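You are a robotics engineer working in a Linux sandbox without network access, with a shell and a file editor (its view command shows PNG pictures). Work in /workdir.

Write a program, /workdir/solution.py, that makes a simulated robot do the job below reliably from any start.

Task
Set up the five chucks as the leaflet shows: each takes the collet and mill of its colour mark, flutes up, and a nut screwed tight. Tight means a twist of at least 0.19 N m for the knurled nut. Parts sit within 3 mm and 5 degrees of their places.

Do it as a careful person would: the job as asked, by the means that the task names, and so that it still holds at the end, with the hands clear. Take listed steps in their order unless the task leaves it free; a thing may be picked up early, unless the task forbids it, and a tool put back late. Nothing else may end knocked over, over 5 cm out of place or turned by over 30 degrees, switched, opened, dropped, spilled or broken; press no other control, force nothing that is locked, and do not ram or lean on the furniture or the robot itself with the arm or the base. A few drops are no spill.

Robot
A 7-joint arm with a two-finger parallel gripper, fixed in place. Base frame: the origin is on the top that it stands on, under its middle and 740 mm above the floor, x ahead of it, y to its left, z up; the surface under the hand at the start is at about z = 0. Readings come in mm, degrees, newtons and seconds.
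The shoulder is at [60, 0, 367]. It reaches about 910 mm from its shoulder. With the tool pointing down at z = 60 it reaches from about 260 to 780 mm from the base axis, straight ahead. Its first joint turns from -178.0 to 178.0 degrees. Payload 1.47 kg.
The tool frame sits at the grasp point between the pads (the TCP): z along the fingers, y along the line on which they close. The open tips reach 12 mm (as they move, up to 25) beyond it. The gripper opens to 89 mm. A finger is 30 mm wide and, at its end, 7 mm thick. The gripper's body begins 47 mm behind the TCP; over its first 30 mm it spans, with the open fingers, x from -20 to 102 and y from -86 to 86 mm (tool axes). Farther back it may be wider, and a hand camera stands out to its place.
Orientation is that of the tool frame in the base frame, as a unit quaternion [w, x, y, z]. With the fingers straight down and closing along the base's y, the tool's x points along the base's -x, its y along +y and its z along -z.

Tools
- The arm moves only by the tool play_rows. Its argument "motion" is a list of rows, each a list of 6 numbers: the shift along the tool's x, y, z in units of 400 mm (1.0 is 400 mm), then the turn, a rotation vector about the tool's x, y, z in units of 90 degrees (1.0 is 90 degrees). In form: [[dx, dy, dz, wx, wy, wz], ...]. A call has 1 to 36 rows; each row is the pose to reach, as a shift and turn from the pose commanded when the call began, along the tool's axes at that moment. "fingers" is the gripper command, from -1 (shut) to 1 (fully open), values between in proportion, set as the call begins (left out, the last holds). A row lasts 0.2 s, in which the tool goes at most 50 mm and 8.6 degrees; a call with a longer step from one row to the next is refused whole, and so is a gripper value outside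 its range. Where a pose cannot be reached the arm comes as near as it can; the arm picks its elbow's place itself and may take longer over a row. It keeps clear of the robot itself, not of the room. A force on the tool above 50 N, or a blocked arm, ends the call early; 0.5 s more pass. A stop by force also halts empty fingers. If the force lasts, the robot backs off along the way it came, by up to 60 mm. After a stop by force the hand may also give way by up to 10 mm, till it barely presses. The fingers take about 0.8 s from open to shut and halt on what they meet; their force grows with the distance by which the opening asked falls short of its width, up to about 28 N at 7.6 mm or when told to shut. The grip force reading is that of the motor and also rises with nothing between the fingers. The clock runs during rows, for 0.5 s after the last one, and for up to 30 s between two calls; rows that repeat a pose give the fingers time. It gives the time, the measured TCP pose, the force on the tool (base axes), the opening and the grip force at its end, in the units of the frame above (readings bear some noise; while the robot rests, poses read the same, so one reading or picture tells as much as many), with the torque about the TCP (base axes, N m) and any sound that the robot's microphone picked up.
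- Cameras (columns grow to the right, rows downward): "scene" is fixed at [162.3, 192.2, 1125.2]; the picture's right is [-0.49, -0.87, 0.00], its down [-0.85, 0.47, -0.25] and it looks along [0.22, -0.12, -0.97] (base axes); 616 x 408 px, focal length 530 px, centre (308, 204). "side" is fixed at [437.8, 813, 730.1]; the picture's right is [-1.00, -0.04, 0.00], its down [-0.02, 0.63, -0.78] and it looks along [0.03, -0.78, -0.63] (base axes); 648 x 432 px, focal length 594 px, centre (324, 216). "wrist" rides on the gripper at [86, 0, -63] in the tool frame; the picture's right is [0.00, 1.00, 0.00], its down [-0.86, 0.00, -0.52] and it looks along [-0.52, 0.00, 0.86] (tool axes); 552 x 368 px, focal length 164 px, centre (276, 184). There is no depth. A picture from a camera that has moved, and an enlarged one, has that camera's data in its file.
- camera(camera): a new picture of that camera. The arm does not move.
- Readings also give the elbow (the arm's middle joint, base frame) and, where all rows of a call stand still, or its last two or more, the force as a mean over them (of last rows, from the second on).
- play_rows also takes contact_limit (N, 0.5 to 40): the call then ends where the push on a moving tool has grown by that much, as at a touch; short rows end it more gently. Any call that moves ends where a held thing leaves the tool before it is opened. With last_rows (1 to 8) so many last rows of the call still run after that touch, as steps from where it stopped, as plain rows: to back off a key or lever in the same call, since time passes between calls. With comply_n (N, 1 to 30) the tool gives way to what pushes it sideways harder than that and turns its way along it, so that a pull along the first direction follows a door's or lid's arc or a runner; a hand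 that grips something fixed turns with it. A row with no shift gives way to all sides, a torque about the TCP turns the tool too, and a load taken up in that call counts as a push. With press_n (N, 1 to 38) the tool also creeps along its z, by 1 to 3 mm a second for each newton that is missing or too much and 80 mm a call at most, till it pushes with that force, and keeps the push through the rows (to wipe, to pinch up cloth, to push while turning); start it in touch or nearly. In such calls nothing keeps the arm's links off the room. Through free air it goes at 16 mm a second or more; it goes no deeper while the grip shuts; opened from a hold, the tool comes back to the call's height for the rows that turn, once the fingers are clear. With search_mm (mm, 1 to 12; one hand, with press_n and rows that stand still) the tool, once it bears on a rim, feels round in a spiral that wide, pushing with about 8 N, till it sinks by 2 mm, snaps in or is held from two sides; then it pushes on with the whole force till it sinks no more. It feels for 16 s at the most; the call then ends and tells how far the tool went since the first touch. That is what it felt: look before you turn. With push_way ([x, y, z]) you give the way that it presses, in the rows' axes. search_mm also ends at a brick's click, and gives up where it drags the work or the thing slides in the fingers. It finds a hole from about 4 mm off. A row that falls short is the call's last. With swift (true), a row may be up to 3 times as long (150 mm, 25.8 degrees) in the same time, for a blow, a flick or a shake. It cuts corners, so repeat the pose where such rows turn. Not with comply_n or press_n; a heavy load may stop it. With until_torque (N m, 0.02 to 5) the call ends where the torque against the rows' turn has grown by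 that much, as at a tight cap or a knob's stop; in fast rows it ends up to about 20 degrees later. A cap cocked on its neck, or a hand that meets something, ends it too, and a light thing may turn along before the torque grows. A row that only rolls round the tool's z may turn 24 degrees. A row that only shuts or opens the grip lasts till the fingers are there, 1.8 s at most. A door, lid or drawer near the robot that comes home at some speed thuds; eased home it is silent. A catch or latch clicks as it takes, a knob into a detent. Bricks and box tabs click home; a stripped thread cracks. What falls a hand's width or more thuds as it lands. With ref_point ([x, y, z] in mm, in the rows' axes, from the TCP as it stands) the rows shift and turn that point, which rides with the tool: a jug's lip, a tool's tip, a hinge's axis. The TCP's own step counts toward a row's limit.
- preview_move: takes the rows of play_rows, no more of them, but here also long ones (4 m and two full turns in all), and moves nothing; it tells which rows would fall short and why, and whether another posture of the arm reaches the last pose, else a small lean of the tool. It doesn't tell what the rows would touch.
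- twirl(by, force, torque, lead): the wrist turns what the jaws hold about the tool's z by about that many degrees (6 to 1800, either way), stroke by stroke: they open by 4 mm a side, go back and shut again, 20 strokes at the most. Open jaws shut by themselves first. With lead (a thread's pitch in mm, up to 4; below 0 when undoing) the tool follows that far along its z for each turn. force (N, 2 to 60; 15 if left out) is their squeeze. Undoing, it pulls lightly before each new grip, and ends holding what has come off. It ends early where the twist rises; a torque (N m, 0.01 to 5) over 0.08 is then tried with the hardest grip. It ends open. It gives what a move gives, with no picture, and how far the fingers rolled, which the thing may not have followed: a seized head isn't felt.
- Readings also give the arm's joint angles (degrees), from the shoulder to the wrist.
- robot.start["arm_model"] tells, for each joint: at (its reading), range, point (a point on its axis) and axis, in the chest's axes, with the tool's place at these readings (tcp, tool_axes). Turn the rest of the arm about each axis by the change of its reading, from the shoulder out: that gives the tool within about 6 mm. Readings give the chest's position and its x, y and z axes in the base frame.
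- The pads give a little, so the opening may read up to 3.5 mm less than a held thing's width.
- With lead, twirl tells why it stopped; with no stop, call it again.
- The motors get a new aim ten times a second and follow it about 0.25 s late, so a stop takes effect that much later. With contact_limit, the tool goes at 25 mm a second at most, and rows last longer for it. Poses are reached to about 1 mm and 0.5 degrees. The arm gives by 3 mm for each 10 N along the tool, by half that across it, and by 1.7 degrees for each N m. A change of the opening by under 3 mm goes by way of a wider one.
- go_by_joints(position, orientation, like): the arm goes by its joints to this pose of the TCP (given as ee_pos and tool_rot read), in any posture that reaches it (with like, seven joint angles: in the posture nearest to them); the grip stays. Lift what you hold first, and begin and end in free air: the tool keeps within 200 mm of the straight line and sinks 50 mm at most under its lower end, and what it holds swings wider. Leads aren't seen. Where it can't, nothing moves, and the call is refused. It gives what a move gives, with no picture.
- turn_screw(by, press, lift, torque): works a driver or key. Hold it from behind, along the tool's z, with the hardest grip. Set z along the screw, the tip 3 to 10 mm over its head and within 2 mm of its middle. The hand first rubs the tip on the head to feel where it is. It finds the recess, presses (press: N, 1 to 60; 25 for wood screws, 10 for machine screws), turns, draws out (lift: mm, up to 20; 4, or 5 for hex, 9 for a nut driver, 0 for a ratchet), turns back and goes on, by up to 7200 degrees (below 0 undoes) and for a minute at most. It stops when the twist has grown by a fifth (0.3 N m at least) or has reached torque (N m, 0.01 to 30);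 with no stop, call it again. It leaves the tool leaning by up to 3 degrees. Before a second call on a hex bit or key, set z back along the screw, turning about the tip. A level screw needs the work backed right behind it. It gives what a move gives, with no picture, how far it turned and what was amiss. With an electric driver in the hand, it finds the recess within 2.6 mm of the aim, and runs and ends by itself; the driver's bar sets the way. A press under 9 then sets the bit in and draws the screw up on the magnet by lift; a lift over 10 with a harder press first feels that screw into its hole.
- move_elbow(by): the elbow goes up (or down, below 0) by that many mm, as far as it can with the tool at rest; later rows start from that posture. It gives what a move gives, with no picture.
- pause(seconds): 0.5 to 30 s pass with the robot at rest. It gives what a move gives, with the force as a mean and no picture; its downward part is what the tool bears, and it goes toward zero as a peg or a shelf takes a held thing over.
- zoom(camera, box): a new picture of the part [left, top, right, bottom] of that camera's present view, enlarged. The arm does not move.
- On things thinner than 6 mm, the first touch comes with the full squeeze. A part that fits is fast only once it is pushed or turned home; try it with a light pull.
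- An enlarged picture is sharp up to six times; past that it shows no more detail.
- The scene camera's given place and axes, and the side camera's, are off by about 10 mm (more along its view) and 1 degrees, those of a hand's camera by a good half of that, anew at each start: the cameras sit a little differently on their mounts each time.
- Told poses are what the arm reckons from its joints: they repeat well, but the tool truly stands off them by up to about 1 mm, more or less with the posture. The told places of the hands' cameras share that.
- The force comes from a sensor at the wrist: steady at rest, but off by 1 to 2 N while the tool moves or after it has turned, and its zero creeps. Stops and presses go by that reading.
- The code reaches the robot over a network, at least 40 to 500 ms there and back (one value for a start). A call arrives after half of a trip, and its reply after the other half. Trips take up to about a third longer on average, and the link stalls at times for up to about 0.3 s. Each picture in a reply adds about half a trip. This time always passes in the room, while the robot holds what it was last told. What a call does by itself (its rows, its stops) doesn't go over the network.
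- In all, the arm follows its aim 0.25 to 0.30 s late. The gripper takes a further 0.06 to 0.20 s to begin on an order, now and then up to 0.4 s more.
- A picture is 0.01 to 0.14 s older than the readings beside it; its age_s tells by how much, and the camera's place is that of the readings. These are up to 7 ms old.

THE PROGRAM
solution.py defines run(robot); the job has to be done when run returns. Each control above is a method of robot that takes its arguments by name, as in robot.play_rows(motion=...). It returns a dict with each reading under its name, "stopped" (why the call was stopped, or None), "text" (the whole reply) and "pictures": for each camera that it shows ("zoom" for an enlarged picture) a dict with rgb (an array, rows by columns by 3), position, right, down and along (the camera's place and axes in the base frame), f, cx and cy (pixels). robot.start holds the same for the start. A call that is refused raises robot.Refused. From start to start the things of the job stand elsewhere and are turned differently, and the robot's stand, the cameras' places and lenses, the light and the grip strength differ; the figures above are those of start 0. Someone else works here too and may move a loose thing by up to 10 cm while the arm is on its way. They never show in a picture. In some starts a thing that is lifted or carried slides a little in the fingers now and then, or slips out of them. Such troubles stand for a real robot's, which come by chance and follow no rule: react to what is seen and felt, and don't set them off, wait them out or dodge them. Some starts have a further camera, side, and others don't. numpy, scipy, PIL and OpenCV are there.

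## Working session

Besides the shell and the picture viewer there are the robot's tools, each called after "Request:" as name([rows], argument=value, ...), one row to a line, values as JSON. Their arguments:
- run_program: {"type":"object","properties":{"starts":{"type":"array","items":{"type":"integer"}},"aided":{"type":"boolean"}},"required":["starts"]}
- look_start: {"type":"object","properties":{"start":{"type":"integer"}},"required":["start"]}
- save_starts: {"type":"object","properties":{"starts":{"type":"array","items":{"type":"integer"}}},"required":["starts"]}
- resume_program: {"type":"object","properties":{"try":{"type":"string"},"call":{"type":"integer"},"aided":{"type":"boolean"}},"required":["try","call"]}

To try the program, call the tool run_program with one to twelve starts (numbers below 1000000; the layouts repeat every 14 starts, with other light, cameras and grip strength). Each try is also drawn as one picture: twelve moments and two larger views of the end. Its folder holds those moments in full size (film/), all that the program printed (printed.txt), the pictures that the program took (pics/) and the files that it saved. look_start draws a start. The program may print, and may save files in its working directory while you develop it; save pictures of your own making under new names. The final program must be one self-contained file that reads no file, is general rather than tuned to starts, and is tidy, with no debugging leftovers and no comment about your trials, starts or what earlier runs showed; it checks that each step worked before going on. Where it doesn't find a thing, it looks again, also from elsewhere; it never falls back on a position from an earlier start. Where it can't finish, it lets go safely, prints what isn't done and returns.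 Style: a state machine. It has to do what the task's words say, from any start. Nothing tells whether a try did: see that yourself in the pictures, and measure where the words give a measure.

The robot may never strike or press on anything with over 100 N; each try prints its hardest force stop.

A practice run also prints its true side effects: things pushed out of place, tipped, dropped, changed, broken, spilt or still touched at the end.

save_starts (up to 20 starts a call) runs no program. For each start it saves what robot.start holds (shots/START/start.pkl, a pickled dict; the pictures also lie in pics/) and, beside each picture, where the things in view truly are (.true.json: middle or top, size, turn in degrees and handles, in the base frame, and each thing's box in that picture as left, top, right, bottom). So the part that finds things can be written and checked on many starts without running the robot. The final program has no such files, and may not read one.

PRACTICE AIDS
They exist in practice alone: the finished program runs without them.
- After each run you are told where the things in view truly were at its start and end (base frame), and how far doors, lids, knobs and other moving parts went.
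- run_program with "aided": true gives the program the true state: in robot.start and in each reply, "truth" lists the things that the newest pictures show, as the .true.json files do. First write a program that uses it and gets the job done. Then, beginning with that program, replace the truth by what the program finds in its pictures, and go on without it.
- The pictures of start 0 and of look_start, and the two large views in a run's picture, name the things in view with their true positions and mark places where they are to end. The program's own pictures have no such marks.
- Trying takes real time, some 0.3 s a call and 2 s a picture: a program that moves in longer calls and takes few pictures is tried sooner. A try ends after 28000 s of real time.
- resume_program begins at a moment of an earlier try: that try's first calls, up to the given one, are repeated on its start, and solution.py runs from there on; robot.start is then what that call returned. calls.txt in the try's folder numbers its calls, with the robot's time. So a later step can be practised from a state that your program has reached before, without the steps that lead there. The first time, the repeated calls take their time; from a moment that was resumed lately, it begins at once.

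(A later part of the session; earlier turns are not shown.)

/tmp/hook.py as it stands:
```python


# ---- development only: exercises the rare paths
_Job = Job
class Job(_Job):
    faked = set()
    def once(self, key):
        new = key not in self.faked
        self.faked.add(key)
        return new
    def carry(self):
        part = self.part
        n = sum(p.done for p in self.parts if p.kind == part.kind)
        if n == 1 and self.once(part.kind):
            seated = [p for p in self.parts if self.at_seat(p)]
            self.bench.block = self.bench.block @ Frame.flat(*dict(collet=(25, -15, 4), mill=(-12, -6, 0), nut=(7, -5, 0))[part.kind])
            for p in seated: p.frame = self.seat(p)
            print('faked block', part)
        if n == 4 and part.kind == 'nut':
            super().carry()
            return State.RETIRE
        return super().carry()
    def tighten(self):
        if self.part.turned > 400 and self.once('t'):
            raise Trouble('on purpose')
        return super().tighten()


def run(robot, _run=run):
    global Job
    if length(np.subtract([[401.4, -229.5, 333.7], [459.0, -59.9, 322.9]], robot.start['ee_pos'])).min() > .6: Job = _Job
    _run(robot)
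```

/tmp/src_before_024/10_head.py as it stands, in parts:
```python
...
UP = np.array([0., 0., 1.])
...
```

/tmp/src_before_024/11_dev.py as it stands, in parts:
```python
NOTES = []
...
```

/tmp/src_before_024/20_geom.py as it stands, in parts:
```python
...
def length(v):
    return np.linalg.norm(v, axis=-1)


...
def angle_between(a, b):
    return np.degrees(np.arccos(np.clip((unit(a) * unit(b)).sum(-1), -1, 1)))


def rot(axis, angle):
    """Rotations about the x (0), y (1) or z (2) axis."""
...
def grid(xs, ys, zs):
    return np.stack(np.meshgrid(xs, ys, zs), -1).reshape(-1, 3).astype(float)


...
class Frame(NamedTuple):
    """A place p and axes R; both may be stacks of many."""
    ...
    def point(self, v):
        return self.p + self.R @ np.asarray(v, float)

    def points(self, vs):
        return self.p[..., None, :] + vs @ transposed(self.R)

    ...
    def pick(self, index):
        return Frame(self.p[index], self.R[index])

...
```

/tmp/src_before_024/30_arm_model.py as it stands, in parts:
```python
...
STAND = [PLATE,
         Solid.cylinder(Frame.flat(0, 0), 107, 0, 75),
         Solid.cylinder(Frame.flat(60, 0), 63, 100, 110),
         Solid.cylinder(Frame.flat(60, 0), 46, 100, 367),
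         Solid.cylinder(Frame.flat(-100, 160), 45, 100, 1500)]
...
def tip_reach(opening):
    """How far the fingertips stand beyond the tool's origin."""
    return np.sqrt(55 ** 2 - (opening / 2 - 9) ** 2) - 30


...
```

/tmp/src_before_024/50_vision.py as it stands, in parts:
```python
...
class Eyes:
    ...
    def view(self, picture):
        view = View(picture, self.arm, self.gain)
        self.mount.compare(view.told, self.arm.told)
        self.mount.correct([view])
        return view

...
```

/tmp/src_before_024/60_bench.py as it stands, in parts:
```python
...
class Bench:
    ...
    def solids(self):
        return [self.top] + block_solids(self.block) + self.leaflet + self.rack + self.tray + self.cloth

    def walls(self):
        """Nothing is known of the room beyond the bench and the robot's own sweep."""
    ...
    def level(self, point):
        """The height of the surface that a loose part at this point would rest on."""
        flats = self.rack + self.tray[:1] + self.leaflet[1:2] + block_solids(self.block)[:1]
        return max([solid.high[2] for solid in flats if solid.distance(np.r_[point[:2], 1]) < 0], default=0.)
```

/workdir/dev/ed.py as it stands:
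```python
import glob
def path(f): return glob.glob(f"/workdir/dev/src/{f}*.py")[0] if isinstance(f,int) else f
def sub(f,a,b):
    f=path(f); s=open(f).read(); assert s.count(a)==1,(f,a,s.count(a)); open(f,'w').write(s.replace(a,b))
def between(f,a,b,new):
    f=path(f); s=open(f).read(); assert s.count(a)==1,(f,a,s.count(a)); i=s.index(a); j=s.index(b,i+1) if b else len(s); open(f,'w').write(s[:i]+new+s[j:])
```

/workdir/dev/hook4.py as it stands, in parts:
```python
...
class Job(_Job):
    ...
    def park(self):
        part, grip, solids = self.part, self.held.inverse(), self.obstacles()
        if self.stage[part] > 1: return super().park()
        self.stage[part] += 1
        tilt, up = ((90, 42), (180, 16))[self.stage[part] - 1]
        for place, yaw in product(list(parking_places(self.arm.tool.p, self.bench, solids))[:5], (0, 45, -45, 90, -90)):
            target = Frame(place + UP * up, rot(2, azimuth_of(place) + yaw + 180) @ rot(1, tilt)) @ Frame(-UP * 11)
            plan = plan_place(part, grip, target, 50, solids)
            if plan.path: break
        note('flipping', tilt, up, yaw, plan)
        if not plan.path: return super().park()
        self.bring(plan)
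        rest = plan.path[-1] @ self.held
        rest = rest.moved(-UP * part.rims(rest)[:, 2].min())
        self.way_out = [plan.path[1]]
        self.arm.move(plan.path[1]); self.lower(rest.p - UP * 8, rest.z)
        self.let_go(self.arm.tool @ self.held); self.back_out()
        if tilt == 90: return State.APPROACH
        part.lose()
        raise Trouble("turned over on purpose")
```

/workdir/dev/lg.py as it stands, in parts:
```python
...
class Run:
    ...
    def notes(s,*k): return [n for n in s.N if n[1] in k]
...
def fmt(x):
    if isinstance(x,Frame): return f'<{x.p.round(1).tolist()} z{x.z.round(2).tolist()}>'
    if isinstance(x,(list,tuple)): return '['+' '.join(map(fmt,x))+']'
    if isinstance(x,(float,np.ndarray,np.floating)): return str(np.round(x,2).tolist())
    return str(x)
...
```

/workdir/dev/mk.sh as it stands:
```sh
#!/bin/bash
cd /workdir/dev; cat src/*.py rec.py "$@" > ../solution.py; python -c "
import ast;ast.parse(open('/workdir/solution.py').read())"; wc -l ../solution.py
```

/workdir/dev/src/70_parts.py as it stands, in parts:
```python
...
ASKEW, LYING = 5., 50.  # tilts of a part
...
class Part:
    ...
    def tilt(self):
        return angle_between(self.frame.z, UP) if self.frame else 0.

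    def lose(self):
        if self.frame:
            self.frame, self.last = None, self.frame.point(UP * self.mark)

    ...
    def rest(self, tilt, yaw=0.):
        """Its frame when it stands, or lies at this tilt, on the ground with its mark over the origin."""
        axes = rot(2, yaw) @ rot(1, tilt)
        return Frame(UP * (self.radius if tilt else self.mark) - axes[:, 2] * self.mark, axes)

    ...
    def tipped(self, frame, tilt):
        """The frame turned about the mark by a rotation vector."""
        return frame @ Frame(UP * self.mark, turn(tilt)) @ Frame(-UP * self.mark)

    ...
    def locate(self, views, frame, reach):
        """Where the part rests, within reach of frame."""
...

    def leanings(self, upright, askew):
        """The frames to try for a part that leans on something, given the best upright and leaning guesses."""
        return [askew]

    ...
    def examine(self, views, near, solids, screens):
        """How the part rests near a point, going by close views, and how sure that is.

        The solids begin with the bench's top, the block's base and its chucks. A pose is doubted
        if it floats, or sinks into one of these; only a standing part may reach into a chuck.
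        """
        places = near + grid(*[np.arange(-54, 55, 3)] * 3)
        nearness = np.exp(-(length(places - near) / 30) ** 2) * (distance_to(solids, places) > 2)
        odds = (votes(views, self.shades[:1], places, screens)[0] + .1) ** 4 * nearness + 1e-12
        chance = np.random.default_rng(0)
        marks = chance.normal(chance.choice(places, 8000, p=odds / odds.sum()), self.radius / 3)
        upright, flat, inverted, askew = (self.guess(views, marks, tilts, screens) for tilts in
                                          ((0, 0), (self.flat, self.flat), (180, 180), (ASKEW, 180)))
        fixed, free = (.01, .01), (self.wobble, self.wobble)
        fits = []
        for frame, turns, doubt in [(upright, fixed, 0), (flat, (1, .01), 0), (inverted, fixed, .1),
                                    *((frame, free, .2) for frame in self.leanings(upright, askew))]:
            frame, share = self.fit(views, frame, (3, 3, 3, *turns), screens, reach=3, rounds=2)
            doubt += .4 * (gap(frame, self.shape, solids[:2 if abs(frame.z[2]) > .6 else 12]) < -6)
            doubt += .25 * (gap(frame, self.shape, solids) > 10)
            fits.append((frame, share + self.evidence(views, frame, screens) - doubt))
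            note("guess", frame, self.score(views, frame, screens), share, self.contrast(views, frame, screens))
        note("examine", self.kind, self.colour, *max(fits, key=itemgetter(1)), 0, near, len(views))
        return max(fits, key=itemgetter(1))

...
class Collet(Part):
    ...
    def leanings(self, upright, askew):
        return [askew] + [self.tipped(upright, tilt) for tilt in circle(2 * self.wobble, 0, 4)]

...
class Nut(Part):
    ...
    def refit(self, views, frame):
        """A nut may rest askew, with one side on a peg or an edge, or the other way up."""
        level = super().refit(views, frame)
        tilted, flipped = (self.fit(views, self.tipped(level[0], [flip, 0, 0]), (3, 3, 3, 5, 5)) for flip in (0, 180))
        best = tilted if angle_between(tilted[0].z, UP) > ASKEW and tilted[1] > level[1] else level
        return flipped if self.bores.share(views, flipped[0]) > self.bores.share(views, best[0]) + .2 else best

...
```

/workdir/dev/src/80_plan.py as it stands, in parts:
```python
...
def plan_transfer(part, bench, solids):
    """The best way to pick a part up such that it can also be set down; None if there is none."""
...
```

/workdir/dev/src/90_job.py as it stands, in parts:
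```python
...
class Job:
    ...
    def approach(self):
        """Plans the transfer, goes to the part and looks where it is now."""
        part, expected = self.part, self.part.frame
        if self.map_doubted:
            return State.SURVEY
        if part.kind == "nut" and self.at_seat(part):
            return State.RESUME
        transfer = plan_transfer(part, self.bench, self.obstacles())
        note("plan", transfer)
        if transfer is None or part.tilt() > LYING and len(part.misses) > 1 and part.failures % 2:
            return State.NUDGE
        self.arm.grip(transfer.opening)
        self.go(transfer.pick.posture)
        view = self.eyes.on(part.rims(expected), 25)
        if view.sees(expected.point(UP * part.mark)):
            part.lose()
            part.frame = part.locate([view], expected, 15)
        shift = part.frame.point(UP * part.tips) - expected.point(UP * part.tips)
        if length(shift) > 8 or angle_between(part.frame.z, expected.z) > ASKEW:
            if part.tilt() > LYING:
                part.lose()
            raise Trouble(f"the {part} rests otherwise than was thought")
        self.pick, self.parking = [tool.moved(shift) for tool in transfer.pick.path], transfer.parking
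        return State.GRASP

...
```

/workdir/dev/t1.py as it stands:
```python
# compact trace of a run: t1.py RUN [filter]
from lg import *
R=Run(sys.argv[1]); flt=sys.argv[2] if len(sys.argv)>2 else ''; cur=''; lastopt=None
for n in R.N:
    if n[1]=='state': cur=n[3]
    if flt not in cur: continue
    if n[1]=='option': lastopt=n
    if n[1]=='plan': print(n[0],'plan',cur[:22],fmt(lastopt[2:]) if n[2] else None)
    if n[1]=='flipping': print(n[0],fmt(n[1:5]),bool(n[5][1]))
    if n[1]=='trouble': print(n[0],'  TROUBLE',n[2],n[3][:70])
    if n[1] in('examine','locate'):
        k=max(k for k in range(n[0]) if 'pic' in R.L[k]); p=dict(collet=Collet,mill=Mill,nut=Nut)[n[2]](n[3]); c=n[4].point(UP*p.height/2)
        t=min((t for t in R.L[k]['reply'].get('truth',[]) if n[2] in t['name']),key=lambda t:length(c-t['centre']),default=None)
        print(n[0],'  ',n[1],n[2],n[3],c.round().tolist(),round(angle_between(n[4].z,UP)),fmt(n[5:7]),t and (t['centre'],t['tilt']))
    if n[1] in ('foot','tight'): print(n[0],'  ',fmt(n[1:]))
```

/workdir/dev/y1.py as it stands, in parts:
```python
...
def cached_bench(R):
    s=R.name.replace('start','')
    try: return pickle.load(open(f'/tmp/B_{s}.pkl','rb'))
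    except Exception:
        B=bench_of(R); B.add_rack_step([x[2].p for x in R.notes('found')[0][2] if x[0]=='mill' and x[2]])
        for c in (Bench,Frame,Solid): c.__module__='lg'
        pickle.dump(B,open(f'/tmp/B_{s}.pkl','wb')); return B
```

```bash
cd /workdir/dev; sed -i "s/fmt(lastopt\[2:\]) if n\[2\] else None)/fmt(lastopt[2:]) if n[2] and lastopt else bool(n[2])); lastopt=None/" t1.py; ./py t1.py 025_191; ./py t1.py 025_192
```

```text
53 plan nut of the red chuck True
58    locate nut red [328.0, -371.0, 11.0] 0 [0.99 0.75] ([329.0, -371.0, 11.0], 0)
64 [flipping 90 42 0] True
75 plan nut of the red chuck True
81    locate nut red [312.0, -393.0, 29.0] 90 [0.36 0.0] ([257.0, -428.0, 27.0], 90)
81   TROUBLE APPROACH the nut of the red chuck is not where it was
92    examine nut red [257.0, -428.0, 27.0] 90 [0.95 0] ([257.0, -428.0, 27.0], 90)
92 plan nut of the red chuck True
96    locate nut red [257.0, -427.0, 26.0] 90 [0.99 0.86] ([257.0, -428.0, 27.0], 90)
96   TROUBLE APPROACH the nut of the red chuck rests otherwise than was thought
105    examine nut red [257.0, -427.0, 27.0] 89 [1.12 0] ([257.0, -428.0, 27.0], 90)
105 plan nut of the green chuck True
110    locate nut green [73.0, -395.0, 11.0] 0 [0.97 0.87] ([73.0, -395.0, 11.0], 0)
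116 [flipping 90 42 0] True
126 plan nut of the green chuck [-89.92 0 0 True 24.0]
130    locate nut green [77.0, -379.0, 28.0] 90 [0.86 0.66] ([77.0, -379.0, 27.0], 90)
142 plan nut of the green chuck [51.93 0 0 True 17.87]
146    locate nut green [83.0, -389.0, 28.0] 90 [0.84 0.67] ([82.0, -389.0, 27.0], 90)
146   TROUBLE APPROACH the nut of the green chuck rests otherwise than was thought
156    examine nut green [82.0, -389.0, 27.0] 90 [1.51 0] ([82.0, -389.0, 27.0], 90)
156 plan nut of the green chuck [52.0 0 0 True 17.73]
160    locate nut green [82.0, -389.0, 28.0] 90 [0.82 0.65] ([82.0, -389.0, 27.0], 90)
173 plan nut of the green chuck [0 0 0 False 0.35]
178    locate nut green [85.0, -394.0, 11.0] 0 [0.99 0.68] ([85.0, -394.0, 11.0], 0)
192    [foot 85.55 85.0 True]
219    [tight 1068.25 0.31]
220 plan nut of the yellow chuc True
224    locate nut yellow [332.0, -157.0, 11.0] 0 [0.97 0.81] ([332.0, -158.0, 11.0], 0)
230 [flipping 90 42 0] True
239 plan nut of the yellow chuc [52.0 0 0 True 17.73]
243    locate nut yellow [393.0, -428.0, 28.0] 90 [0.9 0.75] ([393.0, -429.0, 27.0], 90)
243   TROUBLE APPROACH the nut of the yellow chuck rests otherwise than was thought
252    examine nut yellow [393.0, -428.0, 26.0] 90 [1.06 0] ([393.0, -429.0, 27.0], 90)
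252 plan nut of the yellow chuc [51.99 0 0 True 18.65]
256    locate nut yellow [393.0, -428.0, 28.0] 90 [0.75 0.85] ([393.0, -429.0, 27.0], 90)
270 plan nut of the yellow chuc [0 0 0 False 0.35]
274    locate nut yellow [384.0, -436.0, 11.0] 0 [0.94 0.72] ([384.0, -437.0, 11.0], 0)
289    [foot 85.75 85.0 True]
317    [tight 1068.73 0.31]
318 plan nut of the red chuck True
322    locate nut red [257.0, -427.0, 25.0] 87 [0.77 0.73] ([257.0, -428.0, 27.0], 90)
328 [flipping 180 16 -90] False
336 plan nut of the red chuck [51.85 0 0 True 14.64]
340    locate nut red [272.0, -435.0, 27.0] 90 [1.0 0.8] ([272.0, -435.0, 26.0], 90)
354 plan nut of the red chuck [0 0 0 False 0.36]
358    locate nut red [255.0, -450.0, 11.0] 0 [0.98 0.75] ([255.0, -451.0, 11.0], 0)
372    [foot 85.69 85.0 True]
400    [tight 1071.52 0.3]
55 plan nut of the red chuck True
60    locate nut red [303.0, -385.0, 11.0] 0 [0.96 0.61] ([302.0, -386.0, 11.0], 0)
66 [flipping 90 42 45] True
74 plan nut of the red chuck True
78    locate nut red [295.0, -408.0, 30.0] 85 [0.4 0.14] ([289.0, -435.0, 27.0], 90)
78   TROUBLE APPROACH the nut of the red chuck is not where it was
88    examine nut red [290.0, -435.0, 29.0] 90 [1.09 0] ([289.0, -435.0, 27.0], 90)
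88 plan nut of the red chuck True
92    locate nut red [289.0, -432.0, 22.0] 85 [0.57 0.78] ([289.0, -435.0, 27.0], 90)
98 [flipping 180 16 -90] False
107 plan nut of the red chuck [52.14 0 0 True 19.21]
111    locate nut red [279.0, -424.0, 27.0] 90 [1.0 0.85] ([278.0, -425.0, 27.0], 90)
126 plan nut of the red chuck [0 0 0 False 0.36]
130    locate nut red [286.0, -420.0, 11.0] 0 [1.0 0.83] ([284.0, -421.0, 11.0], 0)
145    [foot 85.7 85.0 True]
172    [tight 1082.25 0.31]
173 plan nut of the yellow chuc True
178    locate nut yellow [133.0, -405.0, 11.0] 0 [0.94 0.82] ([132.0, -408.0, 11.0], 0)
184 [flipping 90 42 0] True
193 plan nut of the yellow chuc True
197    locate nut yellow [204.0, -478.0, 27.0] 90 [0.98 0.8] ([202.0, -478.0, 26.0], 90)
203 [flipping 180 16 -90] False
209 plan nut of the yellow chuc [52.22 0 0 True 19.72]
213    locate nut yellow [196.0, -478.0, 27.0] 90 [0.91 0.74] ([194.0, -480.0, 27.0], 90)
228 plan nut of the yellow chuc [0 0 0 False 0.35]
232    locate nut yellow [202.0, -479.0, 11.0] 0 [1.0 0.88] ([201.0, -480.0, 11.0], 0)
246    [foot 85.59 85.0 True]
274    [tight 1070.15 0.3]
275 plan nut of the green chuck [0 0 0 False 1.96]
279    locate nut green [199.0, -286.0, 19.0] 0 [0.92 0.74] ([198.0, -287.0, 19.0], 0)
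293    [foot 85.33 85.0 True]
322    [tight 1069.43 0.33]
```

```bash
cd /workdir/dev; cat > /tmp/a9.py <<'EOF'
from y1 import *
R=Run('025_191')
for n in R.notes('examine','locate'):
    if 90<n[0]<260: print(n[0],n[1],fmt(n[4]))
B=cached_bench(R); p=Nut('red'); sol=B.solids()+STAND+B.walls()
for xy in ((328,-371),(559,76),(73,-395)):
    p.frame=Frame(np.array([*xy,22.]),rot(0,180)); del NOTES[:]; t0=time.time(); T=plan_transfer(p,B,sol); print(xy,[fmt(n[2:]) for n in NOTES][-1:],round(time.time()-t0))
    if T: g=T.pick.path[-1]; print(fmt(g), g.points(grid((-15,15),[0],[tip_reach(54)])).round(1).tolist())
EOF
./py /tmp/a9.py
```

```text
92 examine <[251.4, -418.4, 27.2] z[0.54, -0.84, 0.0]>
96 locate <[263.2, -436.8, 26.5] z[-0.53, 0.84, -0.0]>
105 examine <[262.8, -436.3, 26.7] z[-0.54, 0.84, 0.01]>
110 locate <[72.7, -394.6, 0.0] z[-0.0, 0.0, 1.0]>
130 locate <[77.6, -389.9, 27.6] z[-0.03, 1.0, 0.01]>
146 locate <[75.1, -396.8, 27.6] z[0.69, 0.73, -0.0]>
156 examine <[74.4, -397.1, 27.0] z[0.68, 0.73, 0.0]>
160 locate <[74.9, -397.0, 27.5] z[0.69, 0.73, 0.0]>
178 locate <[85.3, -393.7, 0.0] z[0.0, -0.0, 1.0]>
224 locate <[332.4, -156.7, 0.0] z[0.0, 0.0, 1.0]>
243 locate <[399.3, -436.7, 27.8] z[-0.6, 0.8, -0.0]>
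252 examine <[399.6, -436.9, 26.4] z[-0.6, 0.8, 0.0]>
256 locate <[399.6, -436.8, 27.8] z[-0.6, 0.8, -0.0]>
(328, -371) ['[142.0 0 0 True 27.2]'] 3
<[328.4, -373.3, 27.2] z[-0.12, 0.6, -0.79]> [[323.5, -348.4, 19.2], [328.1, -371.6, 0.7]]
(559, 76) ['[142.0 0 0 True 30.93]'] 3
<[558.3, 73.8, 27.2] z[0.2, 0.58, -0.79]> [[566.4, 97.8, 19.2], [558.8, 75.4, 0.7]]
(73, -395) ['[142.0 0 0 True 27.26]'] 4
<[74.5, -396.7, 27.2] z[-0.41, 0.46, -0.79]> [[57.8, -377.7, 19.2], [73.4, -395.4, 0.7]]
```

```bash
cd /workdir/dev; cat > /tmp/e6.py <<'EOF'
from ed import *
sub(70,'''self.leanings(upright, askew))]''','''self.leanings(upright, flat, askew))]''')
sub(70,'''    def leanings(self, upright, askew):
        """The frames to try for a part that leans on something, given the best upright and leaning guesses."""''','''    def leanings(self, upright, flat, askew):
        """The frames to try for a part that leans on something, given the best guess for each way to rest."""''')
sub(70,'''    def leanings(self, upright, askew):
        return [askew] + [''','''    def leanings(self, upright, flat, askew):
        return [askew] + [''')
sub(70,'''    def leanings(self, upright, askew):
        return [askew, self.tipped(askew, [180, 0, 0])]''','''    def leanings(self, upright, flat, askew):
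        return [askew] + [self.tipped(frame, [180, 0, 0]) for frame in (flat, askew)]''')
EOF
./py /tmp/e6.py; sed -i 's/(180, 16))/(170, 34))/' hook4.py; ./mk.sh hook4.py
```

```text
2560 ../solution.py
```

Request:
run_program(starts=[192,179], aided=true)

```text
start 192: the program ran to its end; ended at 804 s after 404 calls; force stops 0; side effects: none; picture: runs/026_start192/film.png
truly, at the start (base frame, mm): chuck setting block middle [344.0, 36.0, 46.0], turned -122.0 degrees; red-topped collet middle [770.0, 8.0, 20.0], turned -67.0 degrees; red-banded mill middle [589.0, 302.0, 47.0], turned -135.0 degrees; yellow-topped collet middle [532.0, 245.0, 25.0], turned -135.0 degrees; yellow-banded mill middle [747.0, 144.0, 41.0], turned -135.0 degrees; green-topped collet middle [572.0, 206.0, 25.0], turned -135.0 degrees; green-banded mill middle [668.0, 223.0, 51.0], turned -135.0 degrees; blue-topped collet middle [790.0, 234.0, 20.0], turned 143.0 degrees; blue-banded mill middle [629.0, 262.0, 43.0], turned -135.0 degrees; white-topped collet middle [507.0, 314.0, 20.0], turned -11.0 degrees; white-banded mill middle [708.0, 183.0, 48.0], turned -135.0 degrees; knurled nut middle [110.0, -167.0, 19.0], turned -130.0 degrees; knurled nut middle [92.0, -255.0, 19.0], turned -130.0 degrees; knurled nut middle [198.0, -287.0, 19.0], turned 31.0 degrees; knurled nut middle [132.0, -408.0, 11.0], turned -17.0 degrees; knurled nut middle [302.0, -386.0, 11.0], turned 58.0 degrees
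truly, at the end (base frame, mm): chuck setting block middle [344.0, 36.0, 46.0], turned -122.0 degrees; red-topped collet middle [770.0, 8.0, 20.0], turned -67.0 degrees; red-banded mill middle [589.0, 302.0, 47.0], turned -135.0 degrees; yellow-topped collet middle [532.0, 245.0, 25.0], turned -135.0 degrees; yellow-banded mill middle [747.0, 144.0, 41.0], turned -135.0 degrees; green-topped collet middle [572.0, 206.0, 25.0], turned -135.0 degrees; green-banded mill middle [668.0, 223.0, 51.0], turned -135.0 degrees; blue-topped collet middle [790.0, 234.0, 20.0], turned 143.0 degrees; blue-banded mill middle [629.0, 262.0, 43.0], turned -135.0 degrees; white-topped collet middle [507.0, 314.0, 20.0], turned -11.0 degrees; white-banded mill middle [708.0, 183.0, 48.0], turned -135.0 degrees; knurled nut middle [110.0, -167.0, 19.0], turned -130.0 degrees; knurled nut middle [92.0, -255.0, 19.0], turned -130.0 degrees; knurled nut middle [344.0, 36.0, 92.0], turned -99.0 degrees; knurled nut middle [387.0, 106.0, 92.0], turned 138.0 degrees; knurled nut middle [430.0, 176.0, 92.0], turned -77.0 degrees
approach: the nut of the red chuck rests otherwise than was thought
park: turned over on purpose
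approach: the nut of the yellow chuck is not where it was
park: turned over on purpose
approach: the nut of the yellow chuck rests otherwise than was thought
calls 405 wall 1033 cpu 162 MB 215

start 179: the program ran to its end; ended at 863 s after 455 calls; force stops 0; side effects: none; picture: runs/026_start179/film.png
truly, at the start (base frame, mm): chuck setting block middle [337.0, 21.0, 46.0], turned -132.0 degrees; red-topped collet middle [529.0, 61.0, 20.0], turned 149.0 degrees; red-banded mill middle [589.0, 302.0, 47.0], turned -135.0 degrees; yellow-topped collet middle [789.0, 255.0, 20.0], turned -156.0 degrees; yellow-banded mill middle [747.0, 144.0, 41.0], turned -135.0 degrees; green-topped collet middle [414.0, -59.0, 20.0], turned 52.0 degrees; green-banded mill middle [668.0, 223.0, 51.0], turned -135.0 degrees; blue-topped collet middle [324.0, 196.0, 20.0], turned 75.0 degrees; blue-banded mill middle [629.0, 262.0, 43.0], turned -135.0 degrees; white-topped collet middle [415.0, 285.0, 20.0], turned -153.0 degrees; white-banded mill middle [708.0, 183.0, 48.0], turned -135.0 degrees; knurled nut middle [138.0, -152.0, 19.0], turned -135.0 degrees; knurled nut middle [353.0, -381.0, 11.0], turned 17.0 degrees; knurled nut middle [361.0, -140.0, 11.0], turned 75.0 degrees; knurled nut middle [205.0, -451.0, 11.0], turned -1.0 degrees; knurled nut middle [219.0, -302.0, 19.0], turned 167.0 degrees
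truly, at the end (base frame, mm): chuck setting block middle [337.0, 21.0, 46.0], turned -132.0 degrees; red-topped collet middle [529.0, 61.0, 20.0], turned 149.0 degrees; red-banded mill middle [589.0, 302.0, 47.0], turned -135.0 degrees; yellow-topped collet middle [789.0, 255.0, 20.0], turned -156.0 degrees; yellow-banded mill middle [747.0, 144.0, 41.0], turned -135.0 degrees; green-topped collet middle [414.0, -59.0, 20.0], turned 52.0 degrees; green-banded mill middle [668.0, 223.0, 51.0], turned -135.0 degrees; blue-topped collet middle [324.0, 196.0, 20.0], turned 75.0 degrees; blue-banded mill middle [629.0, 262.0, 43.0], turned -135.0 degrees; white-topped collet middle [415.0, 285.0, 20.0], turned -153.0 degrees; white-banded mill middle [708.0, 183.0, 48.0], turned -135.0 degrees; knurled nut middle [138.0, -152.0, 19.0], turned -135.0 degrees; knurled nut middle [392.0, 82.0, 92.0], turned -154.0 degrees; knurled nut middle [337.0, 21.0, 92.0], turned -157.0 degrees; knurled nut middle [446.0, 144.0, 92.0], turned -122.0 degrees; knurled nut middle [219.0, -302.0, 19.0], turned 167.0 degrees
approach: the nut of the red chuck rests otherwise than was thought
approach: the nut of the red chuck rests otherwise than was thought
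approach: the nut of the yellow chuck is not where it was
approach: the nut of the red chuck rests otherwise than was thought
approach: the nut of the red chuck rests otherwise than was thought
approach: the nut of the red chuck rests otherwise than was thought
approach: the nut of the red chuck rests otherwise than was thought
approach: the nut of the red chuck rests otherwise than was thought
park: turned over on purpose
calls 456 wall 1109 cpu 197 MB 218
```

```bash
cd /workdir/dev; ./py t1.py 026_192; ./py t1.py 026_179
```

```text
55 plan nut of the red chuck True
60    locate nut red [303.0, -385.0, 11.0] 0 [0.96 0.66] ([302.0, -386.0, 11.0], 0)
66 [flipping 90 42 45] True
75 plan nut of the red chuck True
79    locate nut red [300.0, -398.0, 27.0] 90 [0.98 0.73] ([299.0, -399.0, 26.0], 90)
79   TROUBLE APPROACH the nut of the red chuck rests otherwise than was thought
89    examine nut red [300.0, -398.0, 27.0] 90 [1.19 0] ([299.0, -399.0, 26.0], 90)
89 plan nut of the red chuck True
93    locate nut red [301.0, -398.0, 26.0] 89 [0.88 0.66] ([299.0, -399.0, 26.0], 90)
99 [flipping 170 34 0] True
106   TROUBLE PARK turned over on purpose
115    examine nut red [343.0, -423.0, 11.0] 180 [1.0 0] ([342.0, -424.0, 11.0], 180)
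115 plan nut of the yellow chuc True
120    locate nut yellow [134.0, -406.0, 11.0] 0 [0.94 0.78] ([132.0, -408.0, 11.0], 0)
126 [flipping 90 42 0] True
135 plan nut of the yellow chuc True
139    locate nut yellow [199.0, -471.0, 30.0] 91 [0.32 0.08] ([239.0, -466.0, 27.0], 90)
139   TROUBLE APPROACH the nut of the yellow chuck is not where it was
147    examine nut yellow [240.0, -465.0, 27.0] 90 [1.06 0] ([239.0, -466.0, 27.0], 90)
147 plan nut of the yellow chuc True
151    locate nut yellow [240.0, -465.0, 28.0] 90 [1.0 0.71] ([239.0, -466.0, 27.0], 90)
157 [flipping 170 34 0] True
163   TROUBLE PARK turned over on purpose
172    examine nut yellow [228.0, -475.0, 12.0] 180 [1.24 0] ([227.0, -476.0, 11.0], 180)
172 plan nut of the green chuck [0 0 0 False 1.96]
175    locate nut green [199.0, -286.0, 19.0] 0 [0.75 0.75] ([198.0, -287.0, 19.0], 0)
189    [foot 85.55 85.0 True]
217    [tight 1074.99 0.32]
218 plan nut of the yellow chuc [142.0 0 0 True 27.2]
222    locate nut yellow [232.0, -477.0, 12.0] 179 [1.0 0.61] ([227.0, -476.0, 11.0], 180)
234 plan nut of the yellow chuc [52.02 0 0 True 18.02]
238    locate nut yellow [90.0, -417.0, 28.0] 90 [1.0 0.8] ([89.0, -417.0, 27.0], 90)
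238   TROUBLE APPROACH the nut of the yellow chuck rests otherwise than was thought
246    examine nut yellow [91.0, -417.0, 27.0] 90 [1.36 0] ([89.0, -417.0, 27.0], 90)
246 plan nut of the yellow chuc [52.0 0 0 True 18.38]
250    locate nut yellow [91.0, -417.0, 28.0] 90 [1.0 0.82] ([89.0, -417.0, 27.0], 90)
267 plan nut of the yellow chuc [0 0 0 False 0.35]
271    locate nut yellow [200.0, -480.0, 11.0] 0 [1.0 0.84] ([198.0, -482.0, 11.0], 0)
285    [foot 85.43 85.0 True]
313    [tight 1071.95 0.3]
314 plan nut of the red chuck [142.0 0 0 True 27.08]
318    locate nut red [343.0, -429.0, 13.0] 178 [1.0 0.42] ([342.0, -424.0, 11.0], 180)
330 plan nut of the red chuck [52.07 0 0 True 18.51]
334    locate nut red [89.0, -390.0, 28.0] 90 [1.0 0.77] ([88.0, -391.0, 27.0], 90)
352 plan nut of the red chuck [0 0 0 False 0.35]
356    locate nut red [115.0, -423.0, 11.0] 0 [1.0 0.7] ([114.0, -424.0, 11.0], 0)
370    [foot 85.51 85.0 True]
402    [tight 1086.5 0.33]
55 plan nut of the red chuck True
60    locate nut red [205.0, -452.0, 11.0] 0 [0.96 0.84] ([205.0, -451.0, 11.0], 0)
66 [flipping 90 42 45] True
76 plan nut of the red chuck True
80    locate nut red [252.0, -454.0, 23.0] 85 [0.69 0.78] ([253.0, -456.0, 27.0], 90)
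80   TROUBLE APPROACH the nut of the red chuck rests otherwise than was thought
88    examine nut red [254.0, -457.0, 27.0] 90 [1.14 0] ([253.0, -456.0, 27.0], 90)
88 plan nut of the red chuck True
92    locate nut red [252.0, -454.0, 24.0] 85 [0.6 0.75] ([253.0, -456.0, 27.0], 90)
92   TROUBLE APPROACH the nut of the red chuck rests otherwise than was thought
100    examine nut red [254.0, -457.0, 27.0] 90 [1.41 0] ([253.0, -456.0, 27.0], 90)
100 plan nut of the yellow chuc True
104    locate nut yellow [353.0, -381.0, 11.0] 0 [0.96 0.73] ([353.0, -381.0, 11.0], 0)
110 [flipping 90 42 0] True
124 plan nut of the yellow chuc [52.22 0 0 True 19.52]
128    locate nut yellow [369.0, -422.0, 27.0] 90 [0.99 0.81] ([368.0, -422.0, 27.0], 90)
141 plan nut of the yellow chuc [0 0 0 False 0.35]
145    locate nut yellow [369.0, -421.0, 11.0] 0 [0.13 0.0] ([401.0, -477.0, 11.0], 0)
145   TROUBLE APPROACH the nut of the yellow chuck is not where it was
154    examine nut yellow [401.0, -477.0, 11.0] 0 [1.48 0] ([401.0, -477.0, 11.0], 0)
154 plan nut of the yellow chuc [0 0 0 False 0.42]
157    locate nut yellow [401.0, -477.0, 11.0] 0 [1.0 0.77] ([401.0, -477.0, 11.0], 0)
172    [foot 85.32 85.0 True]
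201    [tight 1075.35 0.36]
202 plan nut of the green chuck True
206    locate nut green [362.0, -140.0, 11.0] 0 [0.95 0.83] ([361.0, -140.0, 11.0], 0)
212 [flipping 90 42 0] True
221 plan nut of the green chuck [52.03 0 0 True 19.57]
225    locate nut green [369.0, -422.0, 27.0] 90 [1.0 0.82] ([368.0, -421.0, 26.0], 90)
238 plan nut of the green chuck [0 0 0 False 0.35]
242    locate nut green [369.0, -422.0, 11.0] 0 [0.99 0.83] ([369.0, -421.0, 11.0], 0)
256    [foot 86.13 85.0 True]
284    [tight 1066.31 0.31]
285 plan nut of the red chuck True
289    locate nut red [252.0, -454.0, 24.0] 85 [0.56 0.75] ([253.0, -456.0, 27.0], 90)
289   TROUBLE APPROACH the nut of the red chuck rests otherwise than was thought
297    examine nut red [254.0, -457.0, 27.0] 90 [1.28 0] ([253.0, -456.0, 27.0], 90)
297 plan nut of the red chuck True
301    locate nut red [252.0, -454.0, 24.0] 85 [0.62 0.74] ([253.0, -456.0, 27.0], 90)
301   TROUBLE APPROACH the nut of the red chuck rests otherwise than was thought
309    examine nut red [254.0, -457.0, 27.0] 90 [1.29 0] ([253.0, -456.0, 27.0], 90)
309 plan nut of the red chuck True
313    locate nut red [252.0, -454.0, 24.0] 85 [0.64 0.74] ([253.0, -456.0, 27.0], 90)
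313   TROUBLE APPROACH the nut of the red chuck rests otherwise than was thought
321    examine nut red [254.0, -457.0, 27.0] 90 [1.35 0] ([253.0, -456.0, 27.0], 90)
321 plan nut of the red chuck True
326    locate nut red [252.0, -454.0, 24.0] 85 [0.55 0.76] ([253.0, -456.0, 27.0], 90)
326   TROUBLE APPROACH the nut of the red chuck rests otherwise than was thought
334    examine nut red [254.0, -457.0, 27.0] 90 [1.09 0] ([253.0, -456.0, 27.0], 90)
334 plan nut of the red chuck True
338    locate nut red [252.0, -454.0, 24.0] 85 [0.61 0.76] ([253.0, -456.0, 27.0], 90)
338   TROUBLE APPROACH the nut of the red chuck rests otherwise than was thought
346    examine nut red [254.0, -457.0, 27.0] 90 [1.35 0] ([253.0, -456.0, 27.0], 90)
346 plan nut of the red chuck True
350    locate nut red [252.0, -454.0, 24.0] 85 [0.58 0.76] ([253.0, -456.0, 27.0], 90)
356 [flipping 170 34 0] True
362   TROUBLE PARK turned over on purpose
371    examine nut red [257.0, -447.0, 11.0] 180 [1.13 0] ([256.0, -446.0, 11.0], 180)
371 plan nut of the red chuck [141.99 0 0 True 27.19]
375    locate nut red [257.0, -450.0, 11.0] 177 [1.0 0.46] ([256.0, -446.0, 11.0], 180)
387 plan nut of the red chuck [51.95 0 0 True 18.03]
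391    locate nut red [102.0, -403.0, 28.0] 90 [1.0 0.77] ([103.0, -403.0, 27.0], 90)
407 plan nut of the red chuck [0 0 0 False 0.36]
411    locate nut red [57.0, -365.0, 11.0] 0 [0.99 0.86] ([57.0, -364.0, 11.0], 0)
425    [foot 86.79 85.0 True]
453    [tight 1083.89 0.3]
```

```bash
cd /workdir/dev; cat > /tmp/e7.py <<'EOF'
from ed import *
sub(70,'''best = tilted if angle_between(tilted[0].z, UP) > ASKEW and tilted[1] > level[1] else level''','''best = tilted if ASKEW < angle_between(tilted[0].z, UP) < LYING and tilted[1] > level[1] else level''')
sub(90,'''        if length(shift) > 8 or angle_between(part.frame.z, expected.z) > ASKEW:
            if part.tilt() > LYING:
                part.lose()''','''        fallen = part.tilt() > LYING
        if length(shift) > 8 or angle_between(part.frame.z, expected.z) > ASKEW * (1 + fallen):
            if fallen:
                part.lose()''')
EOF
./py /tmp/e7.py; cat > /tmp/a10.py <<'EOF'
from y1 import *
p=Nut('red')
for s,pairs in (('026_192',((172,222),(115,318),(89,93),(246,250))),('026_179',((88,92),(371,375)))):
    R=Run(s)
    for a,b in pairs:
        f=[n[4] for n in R.notes('examine') if n[0]==a][0]; del NOTES[:]
        g=p.locate([R.view(b-1)],f,15); print(fmt(f.point(UP*11)),fmt(g.point(UP*11)),round(angle_between(f.z,g.z)),fmt(NOTES[-1][5:]))
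EOF
./py /tmp/a10.py
```

```text
[228.15, -474.84, 11.78] [230.45, -476.27, 11.78] 0 [1.0 0.55]
[343.0, -422.97, 11.49] [342.96, -426.63, 11.5] 3 [1.0 0.37]
[299.83, -397.9, 26.9] [301.63, -398.41, 26.9] 2 [0.88 0.62]
[90.52, -416.66, 27.21] [91.46, -417.41, 27.21] 0 [1.0 0.64]
[253.75, -456.83, 27.12] [253.21, -456.65, 27.12] 1 [0.61 0.46]
[256.55, -446.75, 10.96] [256.94, -449.76, 10.96] 3 [1.0 0.48]
```

```bash
cd /workdir/dev; ./mk.sh hook.py; df -h /workdir | tail -1
```

```text
2545 ../solution.py
/dev/vda        252G  5.6G   76G   7% /
```

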